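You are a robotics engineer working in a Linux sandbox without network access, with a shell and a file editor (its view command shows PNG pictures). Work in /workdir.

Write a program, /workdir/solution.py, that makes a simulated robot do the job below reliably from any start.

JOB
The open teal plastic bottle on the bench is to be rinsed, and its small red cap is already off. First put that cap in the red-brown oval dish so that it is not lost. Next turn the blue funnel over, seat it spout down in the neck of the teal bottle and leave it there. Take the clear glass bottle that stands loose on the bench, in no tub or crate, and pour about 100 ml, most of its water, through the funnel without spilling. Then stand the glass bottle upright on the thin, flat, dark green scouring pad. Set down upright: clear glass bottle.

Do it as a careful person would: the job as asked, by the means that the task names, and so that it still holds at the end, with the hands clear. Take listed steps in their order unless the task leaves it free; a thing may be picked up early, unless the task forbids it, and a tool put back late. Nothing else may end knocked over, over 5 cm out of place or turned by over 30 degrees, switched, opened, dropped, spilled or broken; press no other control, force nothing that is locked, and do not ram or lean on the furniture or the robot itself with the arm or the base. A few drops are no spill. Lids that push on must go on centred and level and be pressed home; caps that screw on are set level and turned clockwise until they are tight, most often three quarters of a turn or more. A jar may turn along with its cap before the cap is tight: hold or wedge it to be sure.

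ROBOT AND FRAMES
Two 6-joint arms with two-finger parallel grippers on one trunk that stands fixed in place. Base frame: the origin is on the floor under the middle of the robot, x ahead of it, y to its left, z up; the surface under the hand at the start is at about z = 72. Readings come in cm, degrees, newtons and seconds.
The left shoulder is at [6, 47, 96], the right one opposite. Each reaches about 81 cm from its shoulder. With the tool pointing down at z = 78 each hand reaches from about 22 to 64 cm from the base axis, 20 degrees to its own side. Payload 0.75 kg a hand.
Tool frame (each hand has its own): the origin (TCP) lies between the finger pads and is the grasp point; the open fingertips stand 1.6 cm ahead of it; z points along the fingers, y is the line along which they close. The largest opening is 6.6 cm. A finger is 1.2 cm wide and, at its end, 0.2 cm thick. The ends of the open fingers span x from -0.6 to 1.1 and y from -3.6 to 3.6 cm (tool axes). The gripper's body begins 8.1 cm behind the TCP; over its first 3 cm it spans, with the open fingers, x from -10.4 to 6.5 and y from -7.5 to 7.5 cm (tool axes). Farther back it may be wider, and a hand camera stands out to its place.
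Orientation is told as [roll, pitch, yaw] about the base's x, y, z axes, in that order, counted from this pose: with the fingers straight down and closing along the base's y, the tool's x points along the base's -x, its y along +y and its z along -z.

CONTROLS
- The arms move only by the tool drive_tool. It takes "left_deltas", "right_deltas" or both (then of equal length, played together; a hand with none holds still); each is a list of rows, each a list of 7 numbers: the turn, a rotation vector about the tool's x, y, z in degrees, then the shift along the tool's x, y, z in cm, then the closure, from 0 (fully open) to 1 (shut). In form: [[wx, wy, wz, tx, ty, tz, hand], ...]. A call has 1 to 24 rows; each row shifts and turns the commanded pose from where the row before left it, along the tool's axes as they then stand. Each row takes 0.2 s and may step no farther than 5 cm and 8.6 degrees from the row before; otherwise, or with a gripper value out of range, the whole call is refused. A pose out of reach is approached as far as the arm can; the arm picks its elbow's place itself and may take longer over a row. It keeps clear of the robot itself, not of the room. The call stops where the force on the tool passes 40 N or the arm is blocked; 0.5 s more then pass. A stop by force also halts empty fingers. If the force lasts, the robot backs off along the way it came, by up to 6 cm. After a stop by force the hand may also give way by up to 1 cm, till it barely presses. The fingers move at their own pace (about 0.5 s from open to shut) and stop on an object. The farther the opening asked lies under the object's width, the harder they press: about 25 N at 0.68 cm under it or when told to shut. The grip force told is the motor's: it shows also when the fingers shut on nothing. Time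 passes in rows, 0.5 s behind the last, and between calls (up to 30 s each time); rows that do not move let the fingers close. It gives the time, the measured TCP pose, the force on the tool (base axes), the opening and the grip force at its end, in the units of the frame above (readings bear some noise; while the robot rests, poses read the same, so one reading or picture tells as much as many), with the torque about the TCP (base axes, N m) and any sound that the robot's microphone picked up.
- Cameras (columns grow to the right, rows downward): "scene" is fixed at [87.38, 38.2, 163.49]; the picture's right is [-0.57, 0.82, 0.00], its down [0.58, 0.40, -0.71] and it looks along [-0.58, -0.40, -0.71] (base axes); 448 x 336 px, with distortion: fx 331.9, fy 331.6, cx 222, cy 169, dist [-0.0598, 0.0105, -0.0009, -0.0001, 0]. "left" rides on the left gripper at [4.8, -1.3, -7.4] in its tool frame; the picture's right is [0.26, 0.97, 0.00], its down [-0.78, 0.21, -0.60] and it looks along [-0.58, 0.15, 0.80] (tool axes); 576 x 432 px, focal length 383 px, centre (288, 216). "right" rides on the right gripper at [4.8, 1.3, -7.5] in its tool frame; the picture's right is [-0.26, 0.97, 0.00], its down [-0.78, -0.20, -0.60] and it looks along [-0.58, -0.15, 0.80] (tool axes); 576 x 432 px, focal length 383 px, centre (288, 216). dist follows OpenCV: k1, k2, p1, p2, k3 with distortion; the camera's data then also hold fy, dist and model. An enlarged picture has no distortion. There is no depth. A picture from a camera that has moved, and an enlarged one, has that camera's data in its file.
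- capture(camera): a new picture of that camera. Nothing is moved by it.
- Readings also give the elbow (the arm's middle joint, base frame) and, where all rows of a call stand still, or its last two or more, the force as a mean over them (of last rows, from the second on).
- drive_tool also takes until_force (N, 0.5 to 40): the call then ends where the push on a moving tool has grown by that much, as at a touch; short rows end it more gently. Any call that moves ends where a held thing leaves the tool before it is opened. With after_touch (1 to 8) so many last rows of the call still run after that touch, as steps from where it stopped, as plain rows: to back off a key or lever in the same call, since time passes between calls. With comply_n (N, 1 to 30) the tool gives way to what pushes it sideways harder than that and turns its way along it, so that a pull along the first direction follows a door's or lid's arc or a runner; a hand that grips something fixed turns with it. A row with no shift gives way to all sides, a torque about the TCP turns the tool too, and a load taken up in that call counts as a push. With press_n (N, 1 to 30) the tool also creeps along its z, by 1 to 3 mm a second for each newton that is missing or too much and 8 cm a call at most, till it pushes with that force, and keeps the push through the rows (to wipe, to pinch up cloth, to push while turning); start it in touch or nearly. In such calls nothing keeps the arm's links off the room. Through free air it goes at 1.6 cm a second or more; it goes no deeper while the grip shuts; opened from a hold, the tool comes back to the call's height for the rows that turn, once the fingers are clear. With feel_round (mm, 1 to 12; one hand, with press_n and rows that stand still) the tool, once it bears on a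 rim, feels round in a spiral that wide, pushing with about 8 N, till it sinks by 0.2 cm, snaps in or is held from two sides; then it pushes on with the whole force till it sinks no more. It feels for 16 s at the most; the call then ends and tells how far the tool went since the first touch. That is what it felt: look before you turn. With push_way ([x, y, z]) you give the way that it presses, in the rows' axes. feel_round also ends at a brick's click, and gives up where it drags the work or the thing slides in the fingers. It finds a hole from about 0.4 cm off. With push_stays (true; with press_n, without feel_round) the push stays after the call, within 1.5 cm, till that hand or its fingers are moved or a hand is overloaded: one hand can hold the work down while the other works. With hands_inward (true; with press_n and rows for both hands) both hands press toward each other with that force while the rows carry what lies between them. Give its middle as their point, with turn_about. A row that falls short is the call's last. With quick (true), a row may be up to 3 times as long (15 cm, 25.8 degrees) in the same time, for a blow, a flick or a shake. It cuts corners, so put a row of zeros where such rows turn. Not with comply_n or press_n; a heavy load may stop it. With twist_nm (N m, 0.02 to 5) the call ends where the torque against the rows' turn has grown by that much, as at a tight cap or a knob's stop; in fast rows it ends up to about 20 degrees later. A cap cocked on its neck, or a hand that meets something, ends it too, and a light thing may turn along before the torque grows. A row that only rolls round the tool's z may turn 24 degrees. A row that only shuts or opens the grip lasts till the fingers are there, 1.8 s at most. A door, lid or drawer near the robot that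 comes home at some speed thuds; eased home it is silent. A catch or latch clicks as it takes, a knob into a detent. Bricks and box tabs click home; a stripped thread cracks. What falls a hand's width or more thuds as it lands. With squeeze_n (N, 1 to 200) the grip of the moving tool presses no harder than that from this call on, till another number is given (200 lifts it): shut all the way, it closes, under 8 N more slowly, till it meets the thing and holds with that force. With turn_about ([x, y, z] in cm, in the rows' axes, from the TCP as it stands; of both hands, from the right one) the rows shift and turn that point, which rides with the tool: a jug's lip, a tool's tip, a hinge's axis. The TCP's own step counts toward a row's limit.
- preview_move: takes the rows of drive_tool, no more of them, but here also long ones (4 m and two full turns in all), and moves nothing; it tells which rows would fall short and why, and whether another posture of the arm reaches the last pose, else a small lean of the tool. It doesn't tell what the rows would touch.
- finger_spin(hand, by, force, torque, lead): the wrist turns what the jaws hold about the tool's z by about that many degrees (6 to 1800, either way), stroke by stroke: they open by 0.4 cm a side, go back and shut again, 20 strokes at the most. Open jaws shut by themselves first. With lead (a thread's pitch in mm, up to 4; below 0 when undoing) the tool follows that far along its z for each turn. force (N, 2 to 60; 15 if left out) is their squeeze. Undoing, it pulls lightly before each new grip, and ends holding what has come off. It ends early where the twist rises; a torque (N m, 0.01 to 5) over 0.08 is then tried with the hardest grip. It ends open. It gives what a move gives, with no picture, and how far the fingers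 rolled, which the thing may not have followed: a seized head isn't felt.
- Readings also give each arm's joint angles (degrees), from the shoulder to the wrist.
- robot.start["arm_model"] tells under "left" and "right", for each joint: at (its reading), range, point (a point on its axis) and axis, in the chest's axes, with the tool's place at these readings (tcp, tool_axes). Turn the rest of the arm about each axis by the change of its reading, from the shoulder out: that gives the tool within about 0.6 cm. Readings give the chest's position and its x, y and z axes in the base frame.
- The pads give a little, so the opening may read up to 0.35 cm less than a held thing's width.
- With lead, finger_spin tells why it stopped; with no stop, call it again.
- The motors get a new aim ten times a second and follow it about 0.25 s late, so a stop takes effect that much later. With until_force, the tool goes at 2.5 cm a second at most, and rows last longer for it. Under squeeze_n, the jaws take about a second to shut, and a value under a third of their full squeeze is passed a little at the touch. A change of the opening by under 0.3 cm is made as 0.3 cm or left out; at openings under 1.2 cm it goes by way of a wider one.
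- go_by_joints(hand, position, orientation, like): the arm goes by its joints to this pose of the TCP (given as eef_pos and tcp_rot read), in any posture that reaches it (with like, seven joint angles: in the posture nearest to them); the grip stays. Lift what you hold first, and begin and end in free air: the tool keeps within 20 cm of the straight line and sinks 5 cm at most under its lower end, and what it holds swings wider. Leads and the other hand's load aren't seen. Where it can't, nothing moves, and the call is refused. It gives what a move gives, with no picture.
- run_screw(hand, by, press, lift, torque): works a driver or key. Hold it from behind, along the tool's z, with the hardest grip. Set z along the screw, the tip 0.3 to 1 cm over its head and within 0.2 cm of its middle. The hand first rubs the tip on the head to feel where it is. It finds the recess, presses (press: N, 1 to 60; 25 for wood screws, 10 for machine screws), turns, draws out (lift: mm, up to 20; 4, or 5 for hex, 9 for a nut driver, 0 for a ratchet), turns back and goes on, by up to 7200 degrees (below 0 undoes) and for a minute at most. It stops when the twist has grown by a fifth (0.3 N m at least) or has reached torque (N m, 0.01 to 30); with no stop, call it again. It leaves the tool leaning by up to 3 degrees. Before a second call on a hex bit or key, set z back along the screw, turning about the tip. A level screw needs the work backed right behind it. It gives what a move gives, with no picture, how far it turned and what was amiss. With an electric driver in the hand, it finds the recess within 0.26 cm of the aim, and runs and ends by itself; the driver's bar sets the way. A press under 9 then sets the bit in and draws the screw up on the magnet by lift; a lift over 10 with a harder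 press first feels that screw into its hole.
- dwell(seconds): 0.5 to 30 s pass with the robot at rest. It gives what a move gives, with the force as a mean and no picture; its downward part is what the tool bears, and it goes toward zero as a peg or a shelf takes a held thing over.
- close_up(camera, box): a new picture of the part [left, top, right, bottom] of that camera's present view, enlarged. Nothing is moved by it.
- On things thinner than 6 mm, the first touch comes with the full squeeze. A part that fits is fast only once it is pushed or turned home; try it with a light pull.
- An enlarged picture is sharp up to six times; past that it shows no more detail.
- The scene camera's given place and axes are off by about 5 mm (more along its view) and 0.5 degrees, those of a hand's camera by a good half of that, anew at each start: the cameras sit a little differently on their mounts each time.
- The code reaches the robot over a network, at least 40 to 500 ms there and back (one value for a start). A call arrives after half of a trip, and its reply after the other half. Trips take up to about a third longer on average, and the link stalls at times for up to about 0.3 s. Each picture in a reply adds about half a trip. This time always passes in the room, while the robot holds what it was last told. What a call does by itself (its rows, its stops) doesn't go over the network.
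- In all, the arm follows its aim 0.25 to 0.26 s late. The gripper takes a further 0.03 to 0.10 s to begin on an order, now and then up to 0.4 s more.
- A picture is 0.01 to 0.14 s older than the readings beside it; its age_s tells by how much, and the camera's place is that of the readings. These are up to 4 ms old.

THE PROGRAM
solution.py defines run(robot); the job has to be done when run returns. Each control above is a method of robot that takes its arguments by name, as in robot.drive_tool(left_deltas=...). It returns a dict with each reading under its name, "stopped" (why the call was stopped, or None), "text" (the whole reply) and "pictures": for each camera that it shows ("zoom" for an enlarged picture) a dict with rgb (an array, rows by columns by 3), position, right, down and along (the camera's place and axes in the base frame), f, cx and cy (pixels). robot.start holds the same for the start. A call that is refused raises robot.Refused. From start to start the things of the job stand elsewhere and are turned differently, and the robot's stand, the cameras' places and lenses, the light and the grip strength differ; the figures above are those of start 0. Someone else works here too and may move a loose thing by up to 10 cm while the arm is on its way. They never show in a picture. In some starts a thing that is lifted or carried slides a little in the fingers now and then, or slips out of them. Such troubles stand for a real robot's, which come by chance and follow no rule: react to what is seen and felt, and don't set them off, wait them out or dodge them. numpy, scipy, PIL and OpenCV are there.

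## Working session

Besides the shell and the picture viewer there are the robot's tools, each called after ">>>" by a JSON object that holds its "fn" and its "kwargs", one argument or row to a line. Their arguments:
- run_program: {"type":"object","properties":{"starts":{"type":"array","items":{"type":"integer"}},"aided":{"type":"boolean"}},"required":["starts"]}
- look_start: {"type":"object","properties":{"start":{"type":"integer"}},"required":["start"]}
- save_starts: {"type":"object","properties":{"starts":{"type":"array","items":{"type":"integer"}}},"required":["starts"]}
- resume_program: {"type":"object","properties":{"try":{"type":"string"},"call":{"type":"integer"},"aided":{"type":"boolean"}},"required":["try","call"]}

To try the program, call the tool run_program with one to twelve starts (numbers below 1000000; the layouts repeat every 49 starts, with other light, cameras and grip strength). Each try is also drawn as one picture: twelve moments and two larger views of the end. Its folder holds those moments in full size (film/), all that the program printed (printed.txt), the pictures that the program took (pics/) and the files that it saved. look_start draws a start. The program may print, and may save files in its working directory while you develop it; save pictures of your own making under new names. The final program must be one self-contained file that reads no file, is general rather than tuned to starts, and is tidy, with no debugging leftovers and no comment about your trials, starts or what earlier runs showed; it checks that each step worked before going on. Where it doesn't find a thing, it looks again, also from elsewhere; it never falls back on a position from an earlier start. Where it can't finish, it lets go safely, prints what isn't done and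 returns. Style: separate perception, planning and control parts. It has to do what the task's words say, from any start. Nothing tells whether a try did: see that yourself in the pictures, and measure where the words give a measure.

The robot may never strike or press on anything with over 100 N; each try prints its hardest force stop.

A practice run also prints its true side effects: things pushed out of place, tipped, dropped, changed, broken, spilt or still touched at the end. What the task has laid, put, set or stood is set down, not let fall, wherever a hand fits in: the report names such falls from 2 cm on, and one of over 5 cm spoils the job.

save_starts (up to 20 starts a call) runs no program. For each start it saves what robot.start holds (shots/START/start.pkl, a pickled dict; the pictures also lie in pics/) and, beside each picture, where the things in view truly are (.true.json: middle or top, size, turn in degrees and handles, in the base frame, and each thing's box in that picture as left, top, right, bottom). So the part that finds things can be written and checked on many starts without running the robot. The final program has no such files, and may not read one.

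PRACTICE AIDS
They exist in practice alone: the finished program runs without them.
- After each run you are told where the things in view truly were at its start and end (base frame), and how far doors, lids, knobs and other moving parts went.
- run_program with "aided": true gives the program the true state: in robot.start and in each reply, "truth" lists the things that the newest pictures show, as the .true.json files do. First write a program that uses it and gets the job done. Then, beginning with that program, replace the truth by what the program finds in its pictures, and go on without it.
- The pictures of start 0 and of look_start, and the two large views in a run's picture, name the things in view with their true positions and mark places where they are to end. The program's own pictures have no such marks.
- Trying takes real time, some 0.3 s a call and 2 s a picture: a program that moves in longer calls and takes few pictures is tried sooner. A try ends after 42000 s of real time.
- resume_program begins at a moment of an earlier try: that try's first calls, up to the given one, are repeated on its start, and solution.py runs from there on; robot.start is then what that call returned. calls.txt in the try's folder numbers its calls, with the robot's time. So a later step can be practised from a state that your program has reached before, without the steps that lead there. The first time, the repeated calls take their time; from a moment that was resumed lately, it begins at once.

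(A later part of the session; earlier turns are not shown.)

```bash
cd /workdir && cat src/water.py src/plan.py src/ways.py
```

```text
GLASS_INSIDE = np.array([(0.7, 2.5), (10.5, 2.5), (12, 2.2), (13.2, 1.3), (14.5, 1.9), (16, 1.8), (18, 1.5), (20, 1.1), (21, 0.8), (22.8, 0.8)])


def water_volume(up, level):
    """Millilitres in the glass bottle below the plane up . p = level, which is given in the bottle's frame."""
    z, dz = np.linspace(*GLASS_INSIDE[[0, -1], 0], 400, retstep=True)
    r = np.interp(z, *GLASS_INSIDE.T)
    a = np.arccos(np.clip((up[2] * z - level) / (r * max(np.hypot(*up[:2]), 0.02)), -1, 1))
    return dz * np.sum(r * r * (a - np.sin(a) * np.cos(a)))


def water_level(up, volume):
    return brentq(lambda level: water_volume(up, level) - max(volume, 0.1), -30, 30, xtol=0.01)


def water_surface(view, T, least, most, misreads):
    """The water's surface in the frame of the tipped glass bottle at T, as (up, level), or None.

    It is the clearest line on the near wall, above the label, that stands for `least` to `most` millilitres.
    `misreads` are the angles by which the bottle may be tipped farther than T says."""
    step, radius = 0.03, GLASS_INSIDE[0, 1]
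    wall = near_wall(view, T, radius, np.arange(6.85, 10.8, step), np.arange(-1.0, 1.0, step / radius))
    tangent = np.cross(UP, wall) / radius
    rgb = cv2.GaussianBlur(np.log(view.sample(view.smooth, apply(T, wall)) + 4), (0, 0), 1.0)
    gradient = np.array(np.gradient(np.stack([rgb.mean(-1), rgb[..., 0] - rgb[..., 2]]), step, axis=(1, 2)))
    along, around = gradient / np.maximum(np.sqrt(np.sum(gradient ** 2, (0, 1))), 0.7)
    clearest, surface = 0.29, None
    for misread in misreads:
        up = turn(np.cross(UP, T[2, :3]), misread) @ T[2, :3]
        bins = np.round((wall @ up + 10) / step).astype(int).ravel()
        brighter, browner, length = (np.bincount(bins, a.ravel())
                                     for a in (*(along * up[2] + around * (tangent @ up)), np.hypot(up[2], tangent @ up)))
        clarity = np.sqrt(gaussian_filter1d((brighter ** 2 + browner ** 2) / (length + 40) ** 2, 1.5))
        levels = np.arange(len(clarity)) * step - 10
        clarity *= (levels > water_level(up, least)) & (levels < water_level(up, most))
        if clarity.max() > clearest:
            clearest, surface = clarity.max(), (up, levels[clarity.argmax()])
    return surface


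class Gauge:
    """Reads the water in the held glass bottle, and learns its own errors from one filling seen at several tilts."""

    def __init__(self):
        self.misread, self.bias = 0.0, 0.0  # degrees of tilt beyond the arm's reading, and cm by which the line is seen too high

    def calibrate(self, looks, least, most):
        """Learn from (view, the bottle's pose) pairs at growing tilts; returns the millilitres, or None."""
        found = [(water_surface(view, T, least, most, np.arange(-8, 8.1, 0.5)), lean(T)) for view, T in looks]
        found = [(*surface, tilt) for surface, tilt in found if surface]
        if len(found) < 4:
            return None
        self.misread = np.median([np.degrees(np.arccos(up[2])) - tilt for up, _, tilt in found[-4:]])
        biases = np.arange(-0.25, 0.26, 0.02)
        volumes = np.array([[water_volume(up, level - bias * np.hypot(*up[:2])) for up, level, _ in found] for bias in biases])
        middles = np.median(volumes, 1)
        best = np.argmin(np.minimum(np.abs(volumes - middles[:, None]), 6).mean(1) + 30 * biases ** 2)
        self.bias = biases[best]
        return middles[best]

    def read(self, view, T, least, most):
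        surface = water_surface(view, T, least, most, self.misread + np.arange(-2, 2.1, 0.5))
        return surface and water_volume(surface[0], surface[1] - self.bias)
TALL = BENCH + 36.0  # no other gear on the bench stands higher
STAND = np.array([17.0, 83.0])  # front and top of the robot's own stand
HAND_BALLS = np.array([(0, 0, -10.5, 3.0), (0, 4.8, -9.8, 2.7), (0, -4.8, -9.8, 2.7), (4.4, 0, -8.6, 2.2),
                       (-4.5, 0, -10.8, 2.5), (-8.2, 0, -10.4, 2.6), (0, 0, -14.5, 3.6), (0, 0, -19, 3.8)])
FINGER_BALLS = np.array([(0.4, 0.1, 0.6, 0.9), (0.5, 0.7, -2.2, 1.5), (0.6, 1.2, -5.5, 2.1)])


def moved_balls(T, balls):
    return np.c_[apply(T, balls[:, :3]), balls[:, 3]]


def shifted(T, by):
    return pose(T[:3, :3], T[:3, 3] + by)


def turn_onto(a, b):
    """The least turn that takes direction a to direction b."""
    return turn(np.cross(a, b), np.degrees(np.arccos(np.clip(unit(a) @ unit(b), -1, 1))))


class Room:
    """Where the things are believed to be, and which parts of the bench are taken by other gear."""

    STEP = 2.0
    CELLS = bench_grid((0, 110), (-90, 90), STEP)
    REACH = bench_grid((16, 77), (-58, 56), 1.0).reshape(-1, 3)

    def __init__(self):
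        self.poses, self.doubts = {}, {}
        self.riders = {}  # for a thing: the thing that sits on it, and its pose there
        self.set_clutter(np.ones(self.CELLS.shape[:2], np.uint8))

    def set_clutter(self, taken):
        self.free = np.minimum(cv2.distanceTransform(1 - taken, cv2.DIST_L2, 5), 50) * self.STEP

    def put(self, thing, T, doubt):
        self.poses[thing], self.doubts[thing] = T, doubt
        if thing in self.riders:
            rider, seat = self.riders[thing]
            self.put(rider, T @ seat, doubt)

    def seat(self, rider, base, seat):
        self.riders[base] = rider, seat
        self.put(base, self.poses[base], 1.5)

    def shift(self, thing, by):
        """Move a thing, with what it sits on or carries."""
        base = next((base for base, (rider, _) in self.riders.items() if rider is thing), thing)
        self.put(base, shifted(self.poses[base], by), 1.5)

    def place(self, thing):
        return self.poses[thing][:3, 3]

    def haunts(self, thing):
        """The places on the bench where a thing may be by now."""
        if thing not in self.poses:
            return self.REACH
        return self.REACH[np.linalg.norm(self.REACH - self.place(thing), axis=1) < 14 + self.doubts[thing]]

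    def free_spots(self, thing):
        """Places between the two arms where a thing could stand well clear of all else, the best first."""
        spots, balls = bench_grid((28, 60), (-24, 25), 4.0).reshape(-1, 3), self.balls([thing])
        clear = np.minimum((cdist(spots[:, :2], balls[:, :2]) - balls[:, 3]).min(1), self.clutter_gap(spots) - 5)
        merit = np.minimum(clear, 14) - np.linalg.norm(spots - [44, 0, BENCH], axis=1) / 5
        return [spots[k] for k in np.argsort(-merit)[:20] if clear[k] > 8]

    def note(self, thing, seen):
        """Take a sighting of a thing on the bench into account; True if the thing has been moved."""
        T = pose(turn_onto(seen.T[:3, 2], UP) @ seen.T[:3, :3], [*seen.T[:2, 3], BENCH])
        moved = thing in self.poses and distance(T, self.poses[thing])[0] > 1.6 * (seen.doubt + self.doubts[thing])
        if moved or seen.doubt <= self.doubts.get(thing, np.inf):
            self.put(thing, T, seen.doubt)
        return moved

    def balls(self, skip=()):
        return np.vstack([np.zeros((0, 4))] + [moved_balls(T, t.balls) for t, T in self.poses.items() if t not in skip])

    def clutter_gap(self, points):
        index = np.moveaxis((points[..., :2] - self.CELLS[0, 0, :2]) / self.STEP, -1, 0)
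        return np.hypot(map_coordinates(self.free, index, order=1, mode="nearest"), np.maximum(points[..., 2] - TALL, 0))


def arm_balls(arm, q, loaded=True):
    """Balls round the arm, its hand and its load, for a table of joint angles: centres and radii."""
    fingers = FINGER_BALLS + [0, arm.gap / 2, 0, 0]
    balls = [HAND_BALLS, fingers, fingers * [1, -1, 1, 1]]
    if loaded and arm.load:
        balls.append(moved_balls(arm.hold, arm.load.balls))
    balls = np.vstack(balls)
    elbow, wrist, tcp, R = arm.kin.frames(q)
    links = [elbow + share * (wrist - elbow) for share in np.linspace(0, 0.84, 6)]
    centres = np.concatenate([np.stack(links, 1), tcp[:, None] + balls[:, :3] @ np.swapaxes(R, 1, 2)], 1)
    return centres, np.r_[np.full(len(links), 4.0), balls[:, 3]]


def rest_poses(arm):
    return [pose(tool_axes(0, 90), arm.kin.shoulder + [ahead, 0, 22]) for ahead in (22, 28)]


Plan = namedtuple("Plan", "cost path label")


class Planner:
    """Chooses postures and paths for one arm among the things, the clutter and the other arm."""

    WANTED = np.array([4.0, 4.0, 2.0, 3.0, 7.0])  # cm from: things, other arm, bench, stand, clutter
    NEEDED = np.array([0.2, 1.0, -1.0, 0.0, -1.0])

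    def __init__(self, arm, other, room):
        self.arm, self.other, self.room, self.kin = arm, other, room, arm.kin

    def _other_balls(self, loaded=True):
        centres, radii = arm_balls(self.other, self.other.q[None], loaded)
        return np.c_[centres[0], radii]

    def gaps(self, q, skip=()):
        """The least clearance from each kind of obstacle over a table of joint angles."""
        centres, radii = arm_balls(self.arm, np.atleast_2d(q))
        x, z = centres[..., 0], centres[..., 2]
        found = []
        for balls in (self.room.balls((*skip, self.arm.load, self.other.load)), self._other_balls()):
            apart = cdist(centres.reshape(-1, 3), balls[:, :3]) - balls[:, 3]
            found.append(apart.min(1, initial=50.0).reshape(x.shape))
        found += [z - BENCH, np.hypot(np.maximum(x - STAND[0], 0), np.maximum(z - STAND[1], 0)), self.room.clutter_gap(centres)]
        return np.array([(gap - radii).min() for gap in found])

    def hidden(self, eye, points, skip):
        """The share of the points that things or the other arm hide from an eye."""
        balls = np.vstack([self.room.balls((*skip, self.other.load)), self._other_balls(False)])
        ways = points - eye
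        along = np.clip((balls[:, :3] - eye) @ ways.T / np.sum(ways ** 2, 1), 0, 0.9)
        miss = np.linalg.norm(eye + along[..., None] * ways - balls[:, None, :3], axis=-1)
        return np.mean(np.any(miss < balls[:, 3:], 0))

    def _joint_line(self, first, poses):
        line = [first]
        for T in poses:
            q = self.kin.nearest(T, line[-1])
            if q is None or np.abs(q - line[-1]).max() > 22:
                return None
            line.append(q)
        return np.array(line)

    def _strain(self, line, fine):
        """A cost for postures near a joint's limit, near full stretch or, for fine work, with a straight wrist."""
        room = np.minimum(line - self.kin.limits[:, 0], self.kin.limits[:, 1] - line).min()
        return (3 * ramp(room, 15, 3) ** 2 + 3 * ramp(line[:, 2].min(), 55, 28) ** 2
                + fine * 5 * ramp(np.abs(line[:, 4]).min(), 28, 5) ** 2)

    def lines(self, options, skip=(), fine=True):
        """For options (cost, key poses, label): the feasible ones as (cost, joint line, label), best first."""
        found = []
        for cost, keys, label in options:
            starts = self.kin.solutions(keys[0])
            if not starts or not self.kin.solutions(keys[-1]):
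                continue
            poses = [T for a, b in zip(keys, keys[1:]) for T in straight(a, b, 2.0)]
            for line in filter(lambda line: line is not None, (self._joint_line(q, poses) for q in starts)):
                gaps = self.gaps(line, skip)
                if np.all(gaps > self.NEEDED):
                    crowding = 10 * np.sum(ramp(gaps, self.WANTED, self.NEEDED) ** 2)
                    travel = np.abs(line[0] - self.arm.q).sum() / 200 + 0.5 * (line[0, 4] * self.arm.q[4] < 0)
                    found.append((cost + crowding + travel + self._strain(line, fine), line, label))
        return sorted(found, key=lambda a: a[0])

    def _exits(self, q, waist):
        """This posture, others above it and drawn back from it, and one swung round to this angle of the waist."""
        T = self.kin.forward(q)
        back = unit((self.kin.shoulder - T[:3, 3]) * [1, 1, 0])
        ways = [rise * UP + pull for rise in (0, 6, 12, 20, 28, 36) for pull in (0 * back, 10 * back, 20 * back, -8 * T[:3, 2])]
        return [q, np.r_[waist, q[1:]]] + [a for a in (self.kin.nearest(shifted(T, way), q) for way in ways[1:]) if a is not None]

    def _leg(self, a, b, least, upright):
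        q = np.linspace(a, b, 3 + int(np.abs(b - a).max() / 2.5))
        if upright < 180 and (self.kin.frames(q)[3] @ self.arm.hold[:3, 2])[:, 2].min() < np.cos(np.radians(upright)):
            return False
        return np.all(self.gaps(q[::5]) >= least) and np.all(self.gaps(q) >= least)

    def route(self, goal, care, upright):
        """Joint waypoints to a posture, or None.

        `care` is the share of the wanted clearance that is kept, and `upright` how far the load may lean on the way."""
        start, wanted = self.arm.q, self.NEEDED + care * (self.WANTED - self.NEEDED)
        at_start, at_goal = (np.minimum(self.gaps(q) - 0.4, wanted) for q in (start, goal))
        outs = [q for q in self._exits(start, goal[0]) if self._leg(start, q, at_start, upright)]
        ins = [q for q in self._exits(goal, start[0]) if self._leg(q, goal, at_goal, upright)]
        paths = [np.array([start, a, b, goal]) for a in outs for b in ins]
        paths.sort(key=lambda path: np.linalg.norm(np.diff(path, axis=0) * [1, 1, 1, 0.4, 0.4, 0.2], axis=1).sum())
        for least in (wanted, np.minimum(at_start, at_goal)):
            for path in paths:
                if self._leg(path[1], path[2], least, upright):
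                    return path[1:]
        return None

    def choose(self, options, skip=(), fine=True, then=None):
        """A plan for the best option that can be reached from here, or None. `then` plans what is to follow an option."""
        weighed, open_ = [], []
        for cost, line, label in self.lines(options, skip, fine):
            if len(weighed) < 12 and all(np.abs(line[0] - q).max() > 18 for q in weighed):
                weighed.append(line[0])
                sequel = then(line[-1], label) if then else Plan(0.0, None, None)
                open_ += [(cost + sequel.cost, line[0], label)] if sequel else []
        leans = (30, 50) if self.arm.load is GLASS else (180,)
        for (concession, (care, upright)), (cost, q, label) in product(enumerate(product((1.0, 0.4), leans)), sorted(open_, key=lambda a: a[0])):
            path = self.route(q, care, upright)
            if path is not None:
                return Plan(cost + 2 * concession, path, label)
        return None

    def holding(self, thing, grip, q):
        """A planner for this arm as it would be at q, with a thing in this grip."""
        arm = copy(self.arm)
        arm.q, arm.load, arm.hold = q, thing, centred(inverse(grip))
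        return Planner(arm, self.other, self.room)

    def finding(self, thing, place):
        """A planner for this arm as it would be with both hands empty and at rest, and a thing standing at a place."""
        arms, room = [copy(self.arm), copy(self.other)], copy(self.room)
        for arm in arms:
            arm.q, arm.load, arm.gap = arm.kin.solutions(rest_poses(arm)[0])[0], None, arm.OPENING
        room.poses = {**room.poses, thing: pose(np.eye(3), place)}
        return Planner(*arms, room)

    def placings(self, place, ways):
        """Options that take the load along these ways about a place."""
        return [(cost, [shifted(T, place) @ inverse(self.arm.hold) for T in keys], label) for cost, keys, label in ways]

    def pickings(self, thing, grips):
        """Options that take up a thing by these grips."""
        T = self.room.poses[thing]
        return [(cost, [T @ shifted(grip, stations[0]), T @ grip, shifted(T @ grip, 7 * UP)], (grip, stations))
                for cost, grip, stations in grips]

    def plan_carry(self, errand):
        return self.choose(self.placings(apply(self.room.poses[errand.target], errand.goal), errand.ways), errand.skip)

    def plan_pick(self, errand):
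        """A plan to take up the errand's thing such that it can then be brought to its goal."""
        def then(q, label):
            return self.holding(errand.thing, label[0], q).plan_carry(errand)

        return self.choose(self.pickings(errand.thing, errand.grips), [errand.thing], then=then)

    def viewpoints(self, points, best_range, best_dip, skip=()):
        """Options that aim the hand's camera at the middle of some points."""
        past_fingers = unit([0, -0.38 if self.arm.load else -0.22, 1])
        for azimuth, steeper, farther in product(range(-120, 121, 15), (0, 15, -15, -30), (0, 6, 12, 20, 30)):
            R = tool_axes(azimuth, best_dip + steeper)
            T = pose(R, np.mean(points, 0) - R @ apply(self.arm.mount, (best_range + farther) * past_fingers))
            if self.kin.solutions(T):
                blocked = self.hidden(apply(T, self.arm.mount[:3, 3]), np.array(points), skip)
                yield 15 * blocked + farther / 5 + abs(steeper) / 15, [T], T
TIP, NECK, MOUTH, LABEL, FOOT, PAD_TOP = np.outer([FUNNEL.height, BOTTLE.height, GLASS.height, 5.0, 0, PAD.height], UP)
SEAT = pose(about_y(180.0), 33.25 * UP)  # the seated funnel in the teal bottle's frame
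GLASS_GRIP = 7.8 * UP
OUTFLOW = MOUTH + [0, 0.17, 0]  # the glass bottle pours while its water stands above this point


def cap_grips():
    """Grips are (cost, the tool's pose in the thing's frame, stations on the way in)."""
    return [(abs(90 - dip) / 30, pose(R, 2.3 * UP), [-back * R[:, 2] for back in (10, 5)])
            for azimuth, dip in product(range(-180, 180, 15), (90, 75, 60, 48, 105, 120)) for R in [tool_axes(azimuth, dip)]]


def funnel_grips():
    """Nearly level grips on the spout, so that a roll of the wrist turns the funnel over."""
    return [(dip / 10, pose(R, 8.7 * UP), [-back * R[:, 2] for back in (12, 8, 4.5, 2)])
            for azimuth, dip in product(range(-180, 180, 10), (6, 10)) for R in [tool_axes(azimuth, dip)]]


def glass_grips():
    """Grips just above the label, from which the hand's camera sees the water."""
    return [(abs(dip - 20) / 5, pose(tool_axes(azimuth, dip), GLASS_GRIP + 0.7 * ahead), [-back * ahead for back in (13, 8.5, 4.5)])
            for azimuth, dip in product(range(-180, 180, 10), (20, 25)) for ahead in [about_z(azimuth)[:, 0]]]


def centred(hold):
    """A round thing's pose in the tool's frame once the fingers have shut on it, turned so that the hand comes from its -x side."""
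    axis = unit(hold[:3, 2] * [1, 0, 1])
    return pose(np.c_[np.cross([0, 1, 0], axis), [0, 1, 0], axis], hold[:3, 3] * [1, 0, 1])


def glass_slide(hold):
    """How far the glass bottle has slid down in the fingers."""
    return inverse(hold)[2, 3] - GLASS_GRIP[2]


def setting_ways(height):
    """Ways are (cost, the load's key poses about its goal, label)."""
    return [(0, [shifted(T, 9 * UP), T], T) for yaw in range(0, 360, 12) for T in [pose(about_z(yaw), height * UP)]]


def funnel_ways():
    over = [pose(about_z(yaw) @ about_y(180.0), TIP) for yaw in range(0, 360, 8)]
    return [(0, [shifted(T, 7 * UP), shifted(T, -UP), shifted(T, -UP - 9 * T[:3, 0])], T) for T in over]


def pouring_ways():
    return [(0, [tipped(yaw, tilt) for tilt in (0, 35, 70, 85, 100)] + [rolled(tipped(yaw, 80), -25)], yaw) for yaw in range(-90, 120, 10)]


def standing_ways(lengthwise):
    """In the middle of the pad or, where the hand has no room there, towards one of its ends."""
    return [(5 * abs(end), [shifted(T, 8 * UP), T, shifted(T, -9 * T[:3, 0])], T)
            for yaw, end in product(range(0, 360, 10), (0, 1, -1)) for T in [pose(about_z(yaw), 2.4 * end * lengthwise)]]


def tipped(yaw, tilt):
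    """The glass bottle's pose about the middle of the funnel's rim, tipped to its left by `tilt` degrees."""
    R = about_z(yaw) @ turn([1, 0, 0], -tilt)
    if tilt < 70:
        return pose(R, apply(tipped(yaw, 70), GLASS_GRIP) + 9 * ramp(tilt, 70, 0) * UP - R @ GLASS_GRIP)
    mouth = about_z(yaw) @ [0, -2.0, np.interp(tilt, (70, 80, 90), (7.5, 5.4, 4.4))]
    return pose(R, mouth - R @ MOUTH)


def rolled(T, degrees):
    """The glass bottle raised a little and rolled about its axis, which shows its underside to the hand's camera."""
    return shifted(T, abs(degrees) / 15 * UP) @ pose(about_z(degrees), FOOT)


def pouring_tilt(volume):
    """The tilt at which the glass bottle pours till this many millilitres are left."""
    tilts = np.arange(101.0, 80.0, -0.5)
    ups = [turn([1, 0, 0], -tilt)[2] for tilt in tilts]
    return np.interp(volume, [water_volume(up, up @ OUTFLOW) for up in ups], tilts)


# A thing, the hands that may take it, its grips, the finger gaps that mean it is held and the squeeze for it;
# the point on it that goes to a goal on a target, the ways about that goal, and the things that it may touch there.
Errand = namedtuple("Errand", "thing sides grips widths squeeze point target goal ways skip")
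CAP_TO_DISH = Errand(CAP, ("left", "right"), cap_grips(), (3.0, 3.9), 12, FOOT, DISH, FOOT, setting_ways(0.9), [DISH])
FUNNEL_TO_NECK = Errand(FUNNEL, ("left", "right"), funnel_grips(), (1.0, 2.4), 200, TIP, BOTTLE, NECK, funnel_ways(), [BOTTLE])
GLASS_TO_FUNNEL = Errand(GLASS, ("right",), glass_grips(), (4.8, 6.0), 200, LABEL, FUNNEL, FOOT, pouring_ways(), [])
GLASS_TO_PAD = Errand(GLASS, ("right", "left"), glass_grips(), (4.8, 6.0), 200, FOOT, PAD, PAD_TOP, None, [PAD])
```

```bash
cd /workdir && cat src/arm.py src/look.py src/hook.py
```

```text
class Stopped(Exception):
    """An arm's move was cut short."""

    def __init__(self, arm, why):
        super().__init__(why)
        self.arm = arm


class FellShort(Stopped):
    """The arm could not take a pose on its way."""


class Dropped(Stopped):
    """The thing in the hand is gone."""


class Arm:
    """One arm: follows paths by rows, and trims out the sag and stiction that its readings show."""

    PLAY = np.array([0.12, 0.8, 0.35, 0.1, 0.2, 0.1])  # degrees by which friction holds a joint off its aim
    OPENING = 6.6

    def __init__(self, robot, side):
        self.robot, self.side = robot, side
        self.kin = Kinematics(robot.start["arm_model"][side], np.array(robot.start["chest position"]))
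        self._read(robot.start)
        self.mount = inverse(self.pose) @ View(robot.start["pictures"][side]).frame
        self.command, self.closure = self.pose.copy(), 0.0
        self.sag = np.zeros(6)
        self.load, self.hold, self.width = None, None, 0.0  # the thing in the hand, its pose in the tool's frame, and the gap on it

    def _read(self, reply):
        self.pose = pose_from_reading(reply[self.side + "_eef_pos"], reply[self.side + "_tcp_rot"])
        self.q = np.array(reply[self.side + "_joint angles"])[Kinematics.JOINTS]
        self.gap = reply[self.side + "_finger_gap"]
        self.time = reply["time"]

    def _aim(self):
        q = self.kin.nearest(self.command, self.q, margin=-20.0)
        return self.q if q is None or np.abs(q - self.q).max() > 12 else q

    def _drive(self, poses, closures=None, **options):
        rows, before = [], self.command
        for k, T in enumerate(poses):
            step, before = inverse(before) @ T, T
            closure = self.closure if closures is None else closures[k]
            rows.append([float(a) for a in (*rotvec(step[:3, :3]), *step[:3, 3], closure)])
        for k in range(0, len(rows), 24):
            reply = self.robot.drive_tool(**{self.side + "_deltas": rows[k:k + 24]}, **options)
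            self._read(reply)
            last = min(k + 24, len(rows)) - 1
            self.command, self.closure = poses[last], rows[last][6]
            short = "out of reach" in reply["text"]
            if reply["stopped"] or short:
                self.command = self.kin.forward(self.q - short * self.sag)
            if self.load and self.closure == 1.0 and self.gap < 0.5 * self.width:
                raise Dropped(self, f"the {self.load.name} slipped out of the hand")
            if reply["stopped"]:
                raise Stopped(self, reply["stopped"])
            if short:
                raise FellShort(self, "a pose was out of reach")
        lag = self.q - self._aim()
        self.sag = np.clip(self.sag, lag - self.PLAY, lag + self.PLAY)

    def follow(self, path, speed=3.0, **options):
        """Run through joint waypoints, at most `speed` cm a row, with a soft start and end."""
        corners = np.vstack([self._aim(), path])
        fine = np.vstack([np.linspace(a, b, 2 + int(np.abs(b - a).max() / 0.5)) for a, b in zip(corners, corners[1:])])
        _, _, tcp, R = self.kin.frames(fine)
        shift = np.linalg.norm(np.diff(tcp, axis=0), axis=1)
        twist = np.degrees(np.linalg.norm(np.diff(R, axis=0), axis=(1, 2)) / np.sqrt(2))
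        joint = np.abs(np.diff(fine, axis=0)).max(axis=1)
        run = np.r_[0, np.cumsum(np.maximum(np.maximum(shift, twist / 2.2), joint / 2.5) / speed + 1e-9)]
        count = int(np.ceil(run[-1]))
        pace = np.ones(count) if count < 3 else np.r_[0.3, 0.7, np.ones(count - 2), 0.7, 0.3]
        marks = np.cumsum(pace) / pace.sum() * run[-1]
        joints = np.stack([np.interp(marks, run, column) for column in fine.T], -1)
        first, *others = (self.kin.forward(q) for q in joints)
        self._drive(straight(self.command, first, 2.8) + others, **options)

    def _step(self, poses, speed, **options):
        path, q = [], self.q
        for T in poses:
            goal = self.kin.nearest(T, q, margin=0.0)
            if goal is None or np.abs(goal - q).max() > 60:
                raise FellShort(self, "a pose is out of reach")
            need, q = goal - q, goal
            lead = np.where(np.abs(need) > 0.12, np.sign(need) * self.PLAY - self.sag, self._aim() - self.q)
            path.append(goal + np.clip(lead, -5, 5))
        was = self.q
        self.follow(path, speed, **options)
        went = self.q - was
        self.sag = np.where(went * np.sign(need) > 0.25, self.q - self._aim() + np.sign(went) * self.PLAY, self.sag)

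    def glide(self, T, speed=1.5, within=0.2, stride=3.0, **options):
        """Go straight to T, by the readings and not just by the command."""
        poses = straight(self.pose, T, stride / 2)
        for k in range(0, len(poses), 2):
            self._step(poses[k:k + 2], speed, **options)
        for _ in range(4):
            shift, twist = distance(self.pose, T)
            if shift < within and twist < 7 * within:
                break
            self._step([T], speed, **options)

    def shift(self, by, speed=1.5, within=1.0, **options):
        self.glide(shifted(self.pose, by), speed, within, **options)

    def lower(self, T, force):
        """Go down to T, or till the push has grown by `force`."""
        try:
            self._step(straight(self.pose, T, 1.0), 0.4, until_force=force)
        except Stopped as stop:
            if isinstance(stop, Dropped):
                raise

    def set_opening(self, *widths, **options):
        closures = [float(np.clip(1 - width / self.OPENING, 0, 1)) for width in widths]
        self._drive([self.command] * len(widths), closures, **options)

    def wait(self, seconds):
        self._drive([self.command] * max(1, round(seconds / 0.2)))
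class Failed(Exception):
    """A step that cannot be done."""


class Missed(Exception):
    """A step that did not come off and may be tried again."""


class Station:
    """The two arms with their cameras, and the room as these have shown it."""

    LOOKOUTS = {"left": [(40, 20), (46, 42), (48, 5), (30, 30), (57, 26), (32, 0)],
                "right": [(44, -20), (46, -42), (52, -6), (30, -32), (58, -28), (32, -8)]}

    def __init__(self, robot):
        self.robot, self.room = robot, Room()
        self.left, self.right = Arm(robot, "left"), Arm(robot, "right")
        self.other = {self.left: self.right, self.right: self.left}
        self.planner = {arm: Planner(arm, other, self.room) for arm, other in self.other.items()}
        self.scene = View(robot.start["pictures"]["scene"])
        self.standing = list(THINGS)

    def hand_view(self, arm, past_load=False):
        picture = self.robot.capture(camera=arm.side)["pictures"][arm.side]
        screens = [apply(arm.pose, body) for body in finger_bodies(arm.gap)]
        if past_load and arm.load:
            screens += [apply(arm.pose @ arm.hold, body) for body in arm.load.patches[0].bodies]
        return View(picture, arm, screens)

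    def scene_view(self):
        return View(self.robot.capture(camera="scene")["pictures"]["scene"])

    def scene_close_up(self, point, half):
        u, v = self.scene.project(point)
        high = np.clip(half * self.scene.f / np.linalg.norm(point - self.scene.eye), 30, self.scene.height / 2)
        wide = high * self.scene.width / self.scene.height
        u, v = np.clip(u, wide, self.scene.width - wide), np.clip(v, high, self.scene.height - high)
        box = [int(a) for a in (u - wide, v - high, u + wide, v + high)]
        return View(self.robot.close_up(camera="scene", box=box)["pictures"]["zoom"])

    def take_in(self, view):
        """Update the room from a view; returns the sightings."""
        found = {}
        for thing in self.standing:
            seen = spot(view, thing, self.room.haunts(thing))
            if seen:
                found[thing] = seen
                self.room.note(thing, seen)
                for body in thing.patches[0].bodies:
                    view.screen(apply(seen.T, body), 1)
        return found

    @staticmethod
    def go(arm, planning, speed=3.0):
        """Travel as `planning` lays out from where the arm is; returns the plan's label, or None if there is no way."""
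        for _ in range(4):
            plan = planning()
            if plan is None:
                return None
            with suppress(FellShort):
                if np.abs(arm.q - plan.path).max() > 1.5:
                    arm.follow(plan.path, speed)
                if np.abs(arm.q - plan.path[-1]).max() < 25:
                    return plan.label
        raise Stopped(arm, "the planned posture was not reached")

    def visit(self, arm, options):
        return self.go(arm, lambda: self.planner[arm].choose(options, fine=False)) is not None

    def rest(self, arm):
        """Take an empty hand out of the way, to its own side."""
        if arm.load is None and all(distance(arm.pose, T)[0] > 3 for T in rest_poses(arm)):
            self.visit(arm, [(0, [T], T) for T in rest_poses(arm)])

    def aim(self, arm, points, best_range, best_dip, skip, tried, apart=10):
        """Bring a hand's camera to a view of some points, `apart` cm or more from the poses tried, and add it to these."""
        options = self.planner[arm].viewpoints(points, best_range, best_dip, skip)
        reached = self.visit(arm, [o for o in options if all(distance(o[2], T)[0] > apart for T in tried)])
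        tried.append(arm.pose)
        return reached

    def look_out(self, arm, number):
        """Take a high view of one part of the bench."""
        options = self.planner[arm].viewpoints([[*self.LOOKOUTS[arm.side][number], BENCH]], 52, 95)
        self.visit(arm, [o for o in options if o[2][2, 3] > TALL + 3])
        return self.hand_view(arm)

    def survey(self):
        views = [self.look_out(arm, number) for number in (0, 1) for arm in self.other] + [self.scene_view()]
        for view in views:
            self.take_in(view)
        for thing in THINGS:
            if thing not in self.room.poses:
                views += self.hunt(thing)
        self.room.set_clutter(find_clutter(views, Room.CELLS, self.room.poses))

    def hunt(self, thing):
        """Search the whole bench for a thing with the free hands; returns the views taken."""
        self.room.doubts[thing] = 200.0
        views = []
        for number, arm in product((2, 3, 4, 5, 0, 1), self.other):
            if arm.load is None:
                views.append(self.look_out(arm, number))
                if thing in self.take_in(views[-1]):
                    return views
        raise Failed(f"the {thing.name} cannot be found")

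    def inspect(self, arm, thing):
        """Find a thing afresh from close by."""
        tried = []
        for attempt in range(5):
            if attempt == 3:
                self.hunt(thing)
            elif attempt:
                self.take_in(self.scene_view())
            self.rest(self.other[arm])
            T = self.room.poses[thing]
            points = apply(T, thing.patches[0].outline(np.eye(4), apply(inverse(T), arm.kin.shoulder), 12)[0])
            if self.aim(arm, points, 40 if attempt in (1, 2) else 32, 75, [thing], tried):
                seen = self.take_in(self.hand_view(arm, past_load=True)).get(thing)
                if seen:
                    self.room.doubts[thing] = max(self.room.doubts[thing], seen.doubt)
                    self.room.note(thing, seen)
                    return
        raise Failed(f"the {thing.name} cannot be made out")

    def look_at_glass(self, arm):
        """See how the glass bottle lies in the fingers now; returns the view and the bottle's pose."""
        view, believed = self.hand_view(arm), arm.pose @ arm.hold
        T = slid_glass(view, believed)
        if T is None:  # the label has slid out of the picture
            T = believed @ pose(np.eye(3), (glass_slide(arm.hold) - 3.0) * UP)
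        arm.hold = inverse(arm.pose) @ T
        return view, T

    def measure(self, observer, first, second, earlier=()):
        """The offset from a point on one thing to a point on another, as offset_between gives it."""
        middle = (apply(first[1], 5 * UP) + apply(*second[1:])) / 2
        return offset_between([self.hand_view(observer), self.scene_close_up(middle, 20), *earlier], first, second, 4.5)

    def observe(self, arm, errand, tried, apart=10):
        """Bring the other hand to a view of the load and its goal."""
        held, place = apply(arm.pose @ arm.hold, 5 * UP), apply(self.room.poses[errand.target], errand.goal)
        points = np.linspace(held, place + 0.3 * (place - held), 5)
        return self.aim(self.other[arm], points, 14 + np.linalg.norm(points[-1] - points[0]), 65, [errand.target], tried, apart)

    def relate(self, arm, errand, earlier=()):
        """Measure with the other hand from the load to its goal, and put the target there in the room; returns the offset or None."""
        held, there = arm.pose @ arm.hold, self.room.poses[errand.target]
        offset = self.measure(self.other[arm], (arm.load, held, errand.point), (errand.target, there, errand.goal), earlier)
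        if offset:
            self.room.shift(errand.target, apply(held, errand.point) + offset.vector - apply(there, errand.goal))
        return offset

    def seen_again(self, thing, seen, within, moved=0.0):
        """Whether the camera of a sighting, which has stood still since, shows the thing at that place, or `moved` from it."""
        T = shifted(seen.T, moved)
        again = track(self.hand_view(seen.view.hand) if seen.view.hand else self.scene_close_up(T[:3, 3], 28), thing, T, 1.0)
        return again is not None and distance(again.T, T)[0] < within * max(seen.range / 35, 1.0)

# ---- development hook (not in the final program)
import pickle as _pk, time as _tm
np.set_printoptions(precision=2, suppress=True, linewidth=200)
_LOG = []; _VIEWS = []; _ROBOT = [None]; _NAMES = {CAP: 'lid', DISH: 'soap dish', FUNNEL: 'funnel', BOTTLE: 'thick bleach bottle', GLASS: 'dirty bottle', PAD: 'scouring pad'}
_out = open('trace.txt', 'w')
_print = print
def print(*a):
    _print(*a, file=_out, flush=True)
    if str(a[0])[:1] not in ' [' and not str(a[0]).startswith(('SOUND', 'STOP')): _print(' '.join(map(str, a))[:90])
class _Spy:
    def __init__(s, r): s.r = r; s.start = r.start; s.Refused = r.Refused; s.n = 0; s.t = 0; s.truth = r.start.get('truth')
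    def __getattr__(s, name):
        def call(**k):
            rep = getattr(s.r, name)(**k); s.n += 1; s.t = rep.get('time', s.t); s.text = rep.get('text', '')
            if name == 'drive_tool':
                d = 'left' if 'left_deltas' in k else 'right'; _LOG.append((s.n, d, rep[d + '_joint angles'], rep[d + '_ft_force'], rep[d + '_ft_torque'], rep['stopped'], len(k[d + '_deltas']), rep[d + '_finger_gap']))
            if rep.get('truth'): s.truth = rep['truth']
            if rep.get('stopped'): print('STOP', s.n, rep['stopped'][:75], *[(k, rep[k + '_eef_pos'], rep[k + '_ft_force'], rep[k + '_joint angles']) for k in ('left', 'right') if k + ' hand' in rep['stopped']])
            if 'sound' in rep and rep['sound']: print('SOUND', s.n, rep['sound'])
            return rep
        return call
_vinit = View.__init__
def _init(self, picture, hand=None, screens=()):
    _vinit(self, picture, hand, screens); self.id = len(_VIEWS); r = _ROBOT[0]
    _VIEWS.append(dict(pic={k: (cv2.imencode('.png', np.ascontiguousarray(v, np.uint8))[1] if k == 'rgb' else v) for k, v in picture.items()}, cam=hand.side if hand else 'scene', screens=list(screens), call=r.n, truth=r.truth,
                       T=hand.pose.copy() if hand else None, gap=hand.gap if hand else None, hold=hand.hold if hand else None, seen=[]))
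View.__init__ = _init
def _wrap(f):
    def g(view, thing, *a, **k):
        s = f(view, thing, *a, **k); V = _VIEWS[view.id]
        V['seen'].append((f.__name__, thing.name, None if s is None else s.T, None if s is None else s.support, a[0] if f.__name__ == 'track' else None))
        if s is not None:
            err = ''
            for t in V['truth'] or []:
                if t['name'] == _NAMES.get(thing) and f.__name__ == 'spot': err = f"err {s.T[:2, 3] - np.array(t['centre'][:2]) + (about_z(t['yaw'])[:2, 0] if thing is FUNNEL else 0)}"
            print(f"  v{view.id} c{V['call']} {V['cam']} {f.__name__} {thing.name}: {s.T[:3, 3]} ax {s.T[:3, 2]} sup {s.support:.2f} vis {s.in_view:.2f} {err}")
        elif f.__name__ == 'track': print(f"  v{view.id} c{V['call']} {V['cam']} track {thing.name}: NONE")
        return s
    return g
spot = _wrap(spot); track = _wrap(track)
_tih = slid_glass
def slid_glass(view, T):
    s = _tih(view, T); V = _VIEWS[view.id]; V['seen'].append(('hand', GLASS.name, s, 1, T))
    print(f"  v{view.id} c{V['call']} in hand:", None if s is None else apply(inverse(view.hand.pose) @ s, GLASS_GRIP)); return s
_rw = water_surface
def water_surface(view, T, *a):
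    r = _rw(view, T, *a); print(f'  WATER v{view.id} tilt {lean(T):.1f}', r and f'V {water_volume(*r):.1f} misread {np.degrees(np.arccos(r[0][2])) - lean(T):.1f}'); return r
_cid = cap_in_dish
def cap_in_dish(view, dish):
    s = _cid(view, dish); print('  cap in dish', s and (apply(inverse(dish), s.T[:3, 3]), round(s.support, 2))); return s
_ob = offset_between
def offset_between(views, a, b, spread):
    r = _ob(views, a, b, spread); print('  OFFSET', a[0].name, '->', b[0].name, r and r[0], 'expected', apply(*b[1:]) - apply(*a[1:])); return r
def PROBE(job, tag):
    print('  PROBE', tag, f'true tilt {lean(job.right.pose @ job.right.hold) + job.gauge.misread:.1f} left {job.water_left:.1f} wanted {job.water_wanted:.1f} misread {job.gauge.misread:.1f} bias {job.gauge.bias:.2f}')
    if tag == 'peak' and job.water_left > 60: v = job.hand_view(job.left); _VIEWS[v.id].update(tag='peak')
def _trace(cls, name):
    f = getattr(cls, name)
    def g(self, *a, **k):
        r = _ROBOT[0]; print(f'[{r.t:.0f}s c{r.n}] {name}', *[getattr(x, 'side', getattr(getattr(x, 'thing', x), 'name', '')) for x in a]); return f(self, *a, **k)
    setattr(cls, name, g)
for _n in ('survey', 'hunt', 'inspect', 'pick', 'close_in', 'let_go', 'cap_into_dish', 'seat_funnel', 'pour', 'stand_glass', 'line_up', 'recover', 'set_down','hand_over'):
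    if hasattr(Job, _n): _trace(Job, _n)
_choose = Planner.choose; _DEPTH = [0]
def _ch(self, options, skip=(), *a, **k):
    t = _tm.process_time(); _DEPTH[0] += 1; p = _choose(self, options, skip, *a, **k); _DEPTH[0] -= 1
    if not _DEPTH[0]: print('  plan', self.arm.side, *(p and (f'{p.cost:.1f}', np.round(p.path[-1]), np.round(self.gaps(p.path[-1], skip), 1)) or [None]), f'{_tm.process_time() - t:.1f}s')
    return p
Planner.choose = _ch
_st = Station.seen_again
def _still(self, thing, *a):
    r = _st(self, thing, *a); print('  still there', r, a[1:]); return r
Station.seen_again = _still
_fol = Arm.follow
def _follow(self, path, speed=3.0, **k):
    q0 = self.q.copy()
    try: _fol(self, path, speed, **k)
    finally:
        if np.abs(self.q - path[-1]).max() > 12: print('  OFFPATH', self.side, np.round(q0), '->', np.round(path).tolist(), 'got', np.round(self.q), 'off', np.round(distance(self.pose, self.command), 1), _ROBOT[0].text[:300].replace('\n', ' | '))
Arm.follow = _follow
_run = run; _JOB = []
_jinit = Job.__init__
def _ji(self, robot): _JOB.append(self); _jinit(self, robot)
Job.__init__ = _ji
def run(robot):
    _ROBOT[0] = _Spy(robot)
    try:
        _run(_ROBOT[0]); job = _JOB[0]
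        if job.water_left is not None and job.right.load is None and job.left.load is None:
            T = job.room.poses[GLASS]
            for a in (job.right, job.left):
                if job.aim(a, [apply(T, 2 * UP)], 18, 60, [], []):
                    v = job.hand_view(a); _VIEWS[v.id].update(tag='end', glass=T); job.rest(a); break
    finally:
        _pk.dump(dict(views=_VIEWS, free=_JOB[0].room.free, extra=_LOG), open('views.pkl', 'wb')); _out.close()
```

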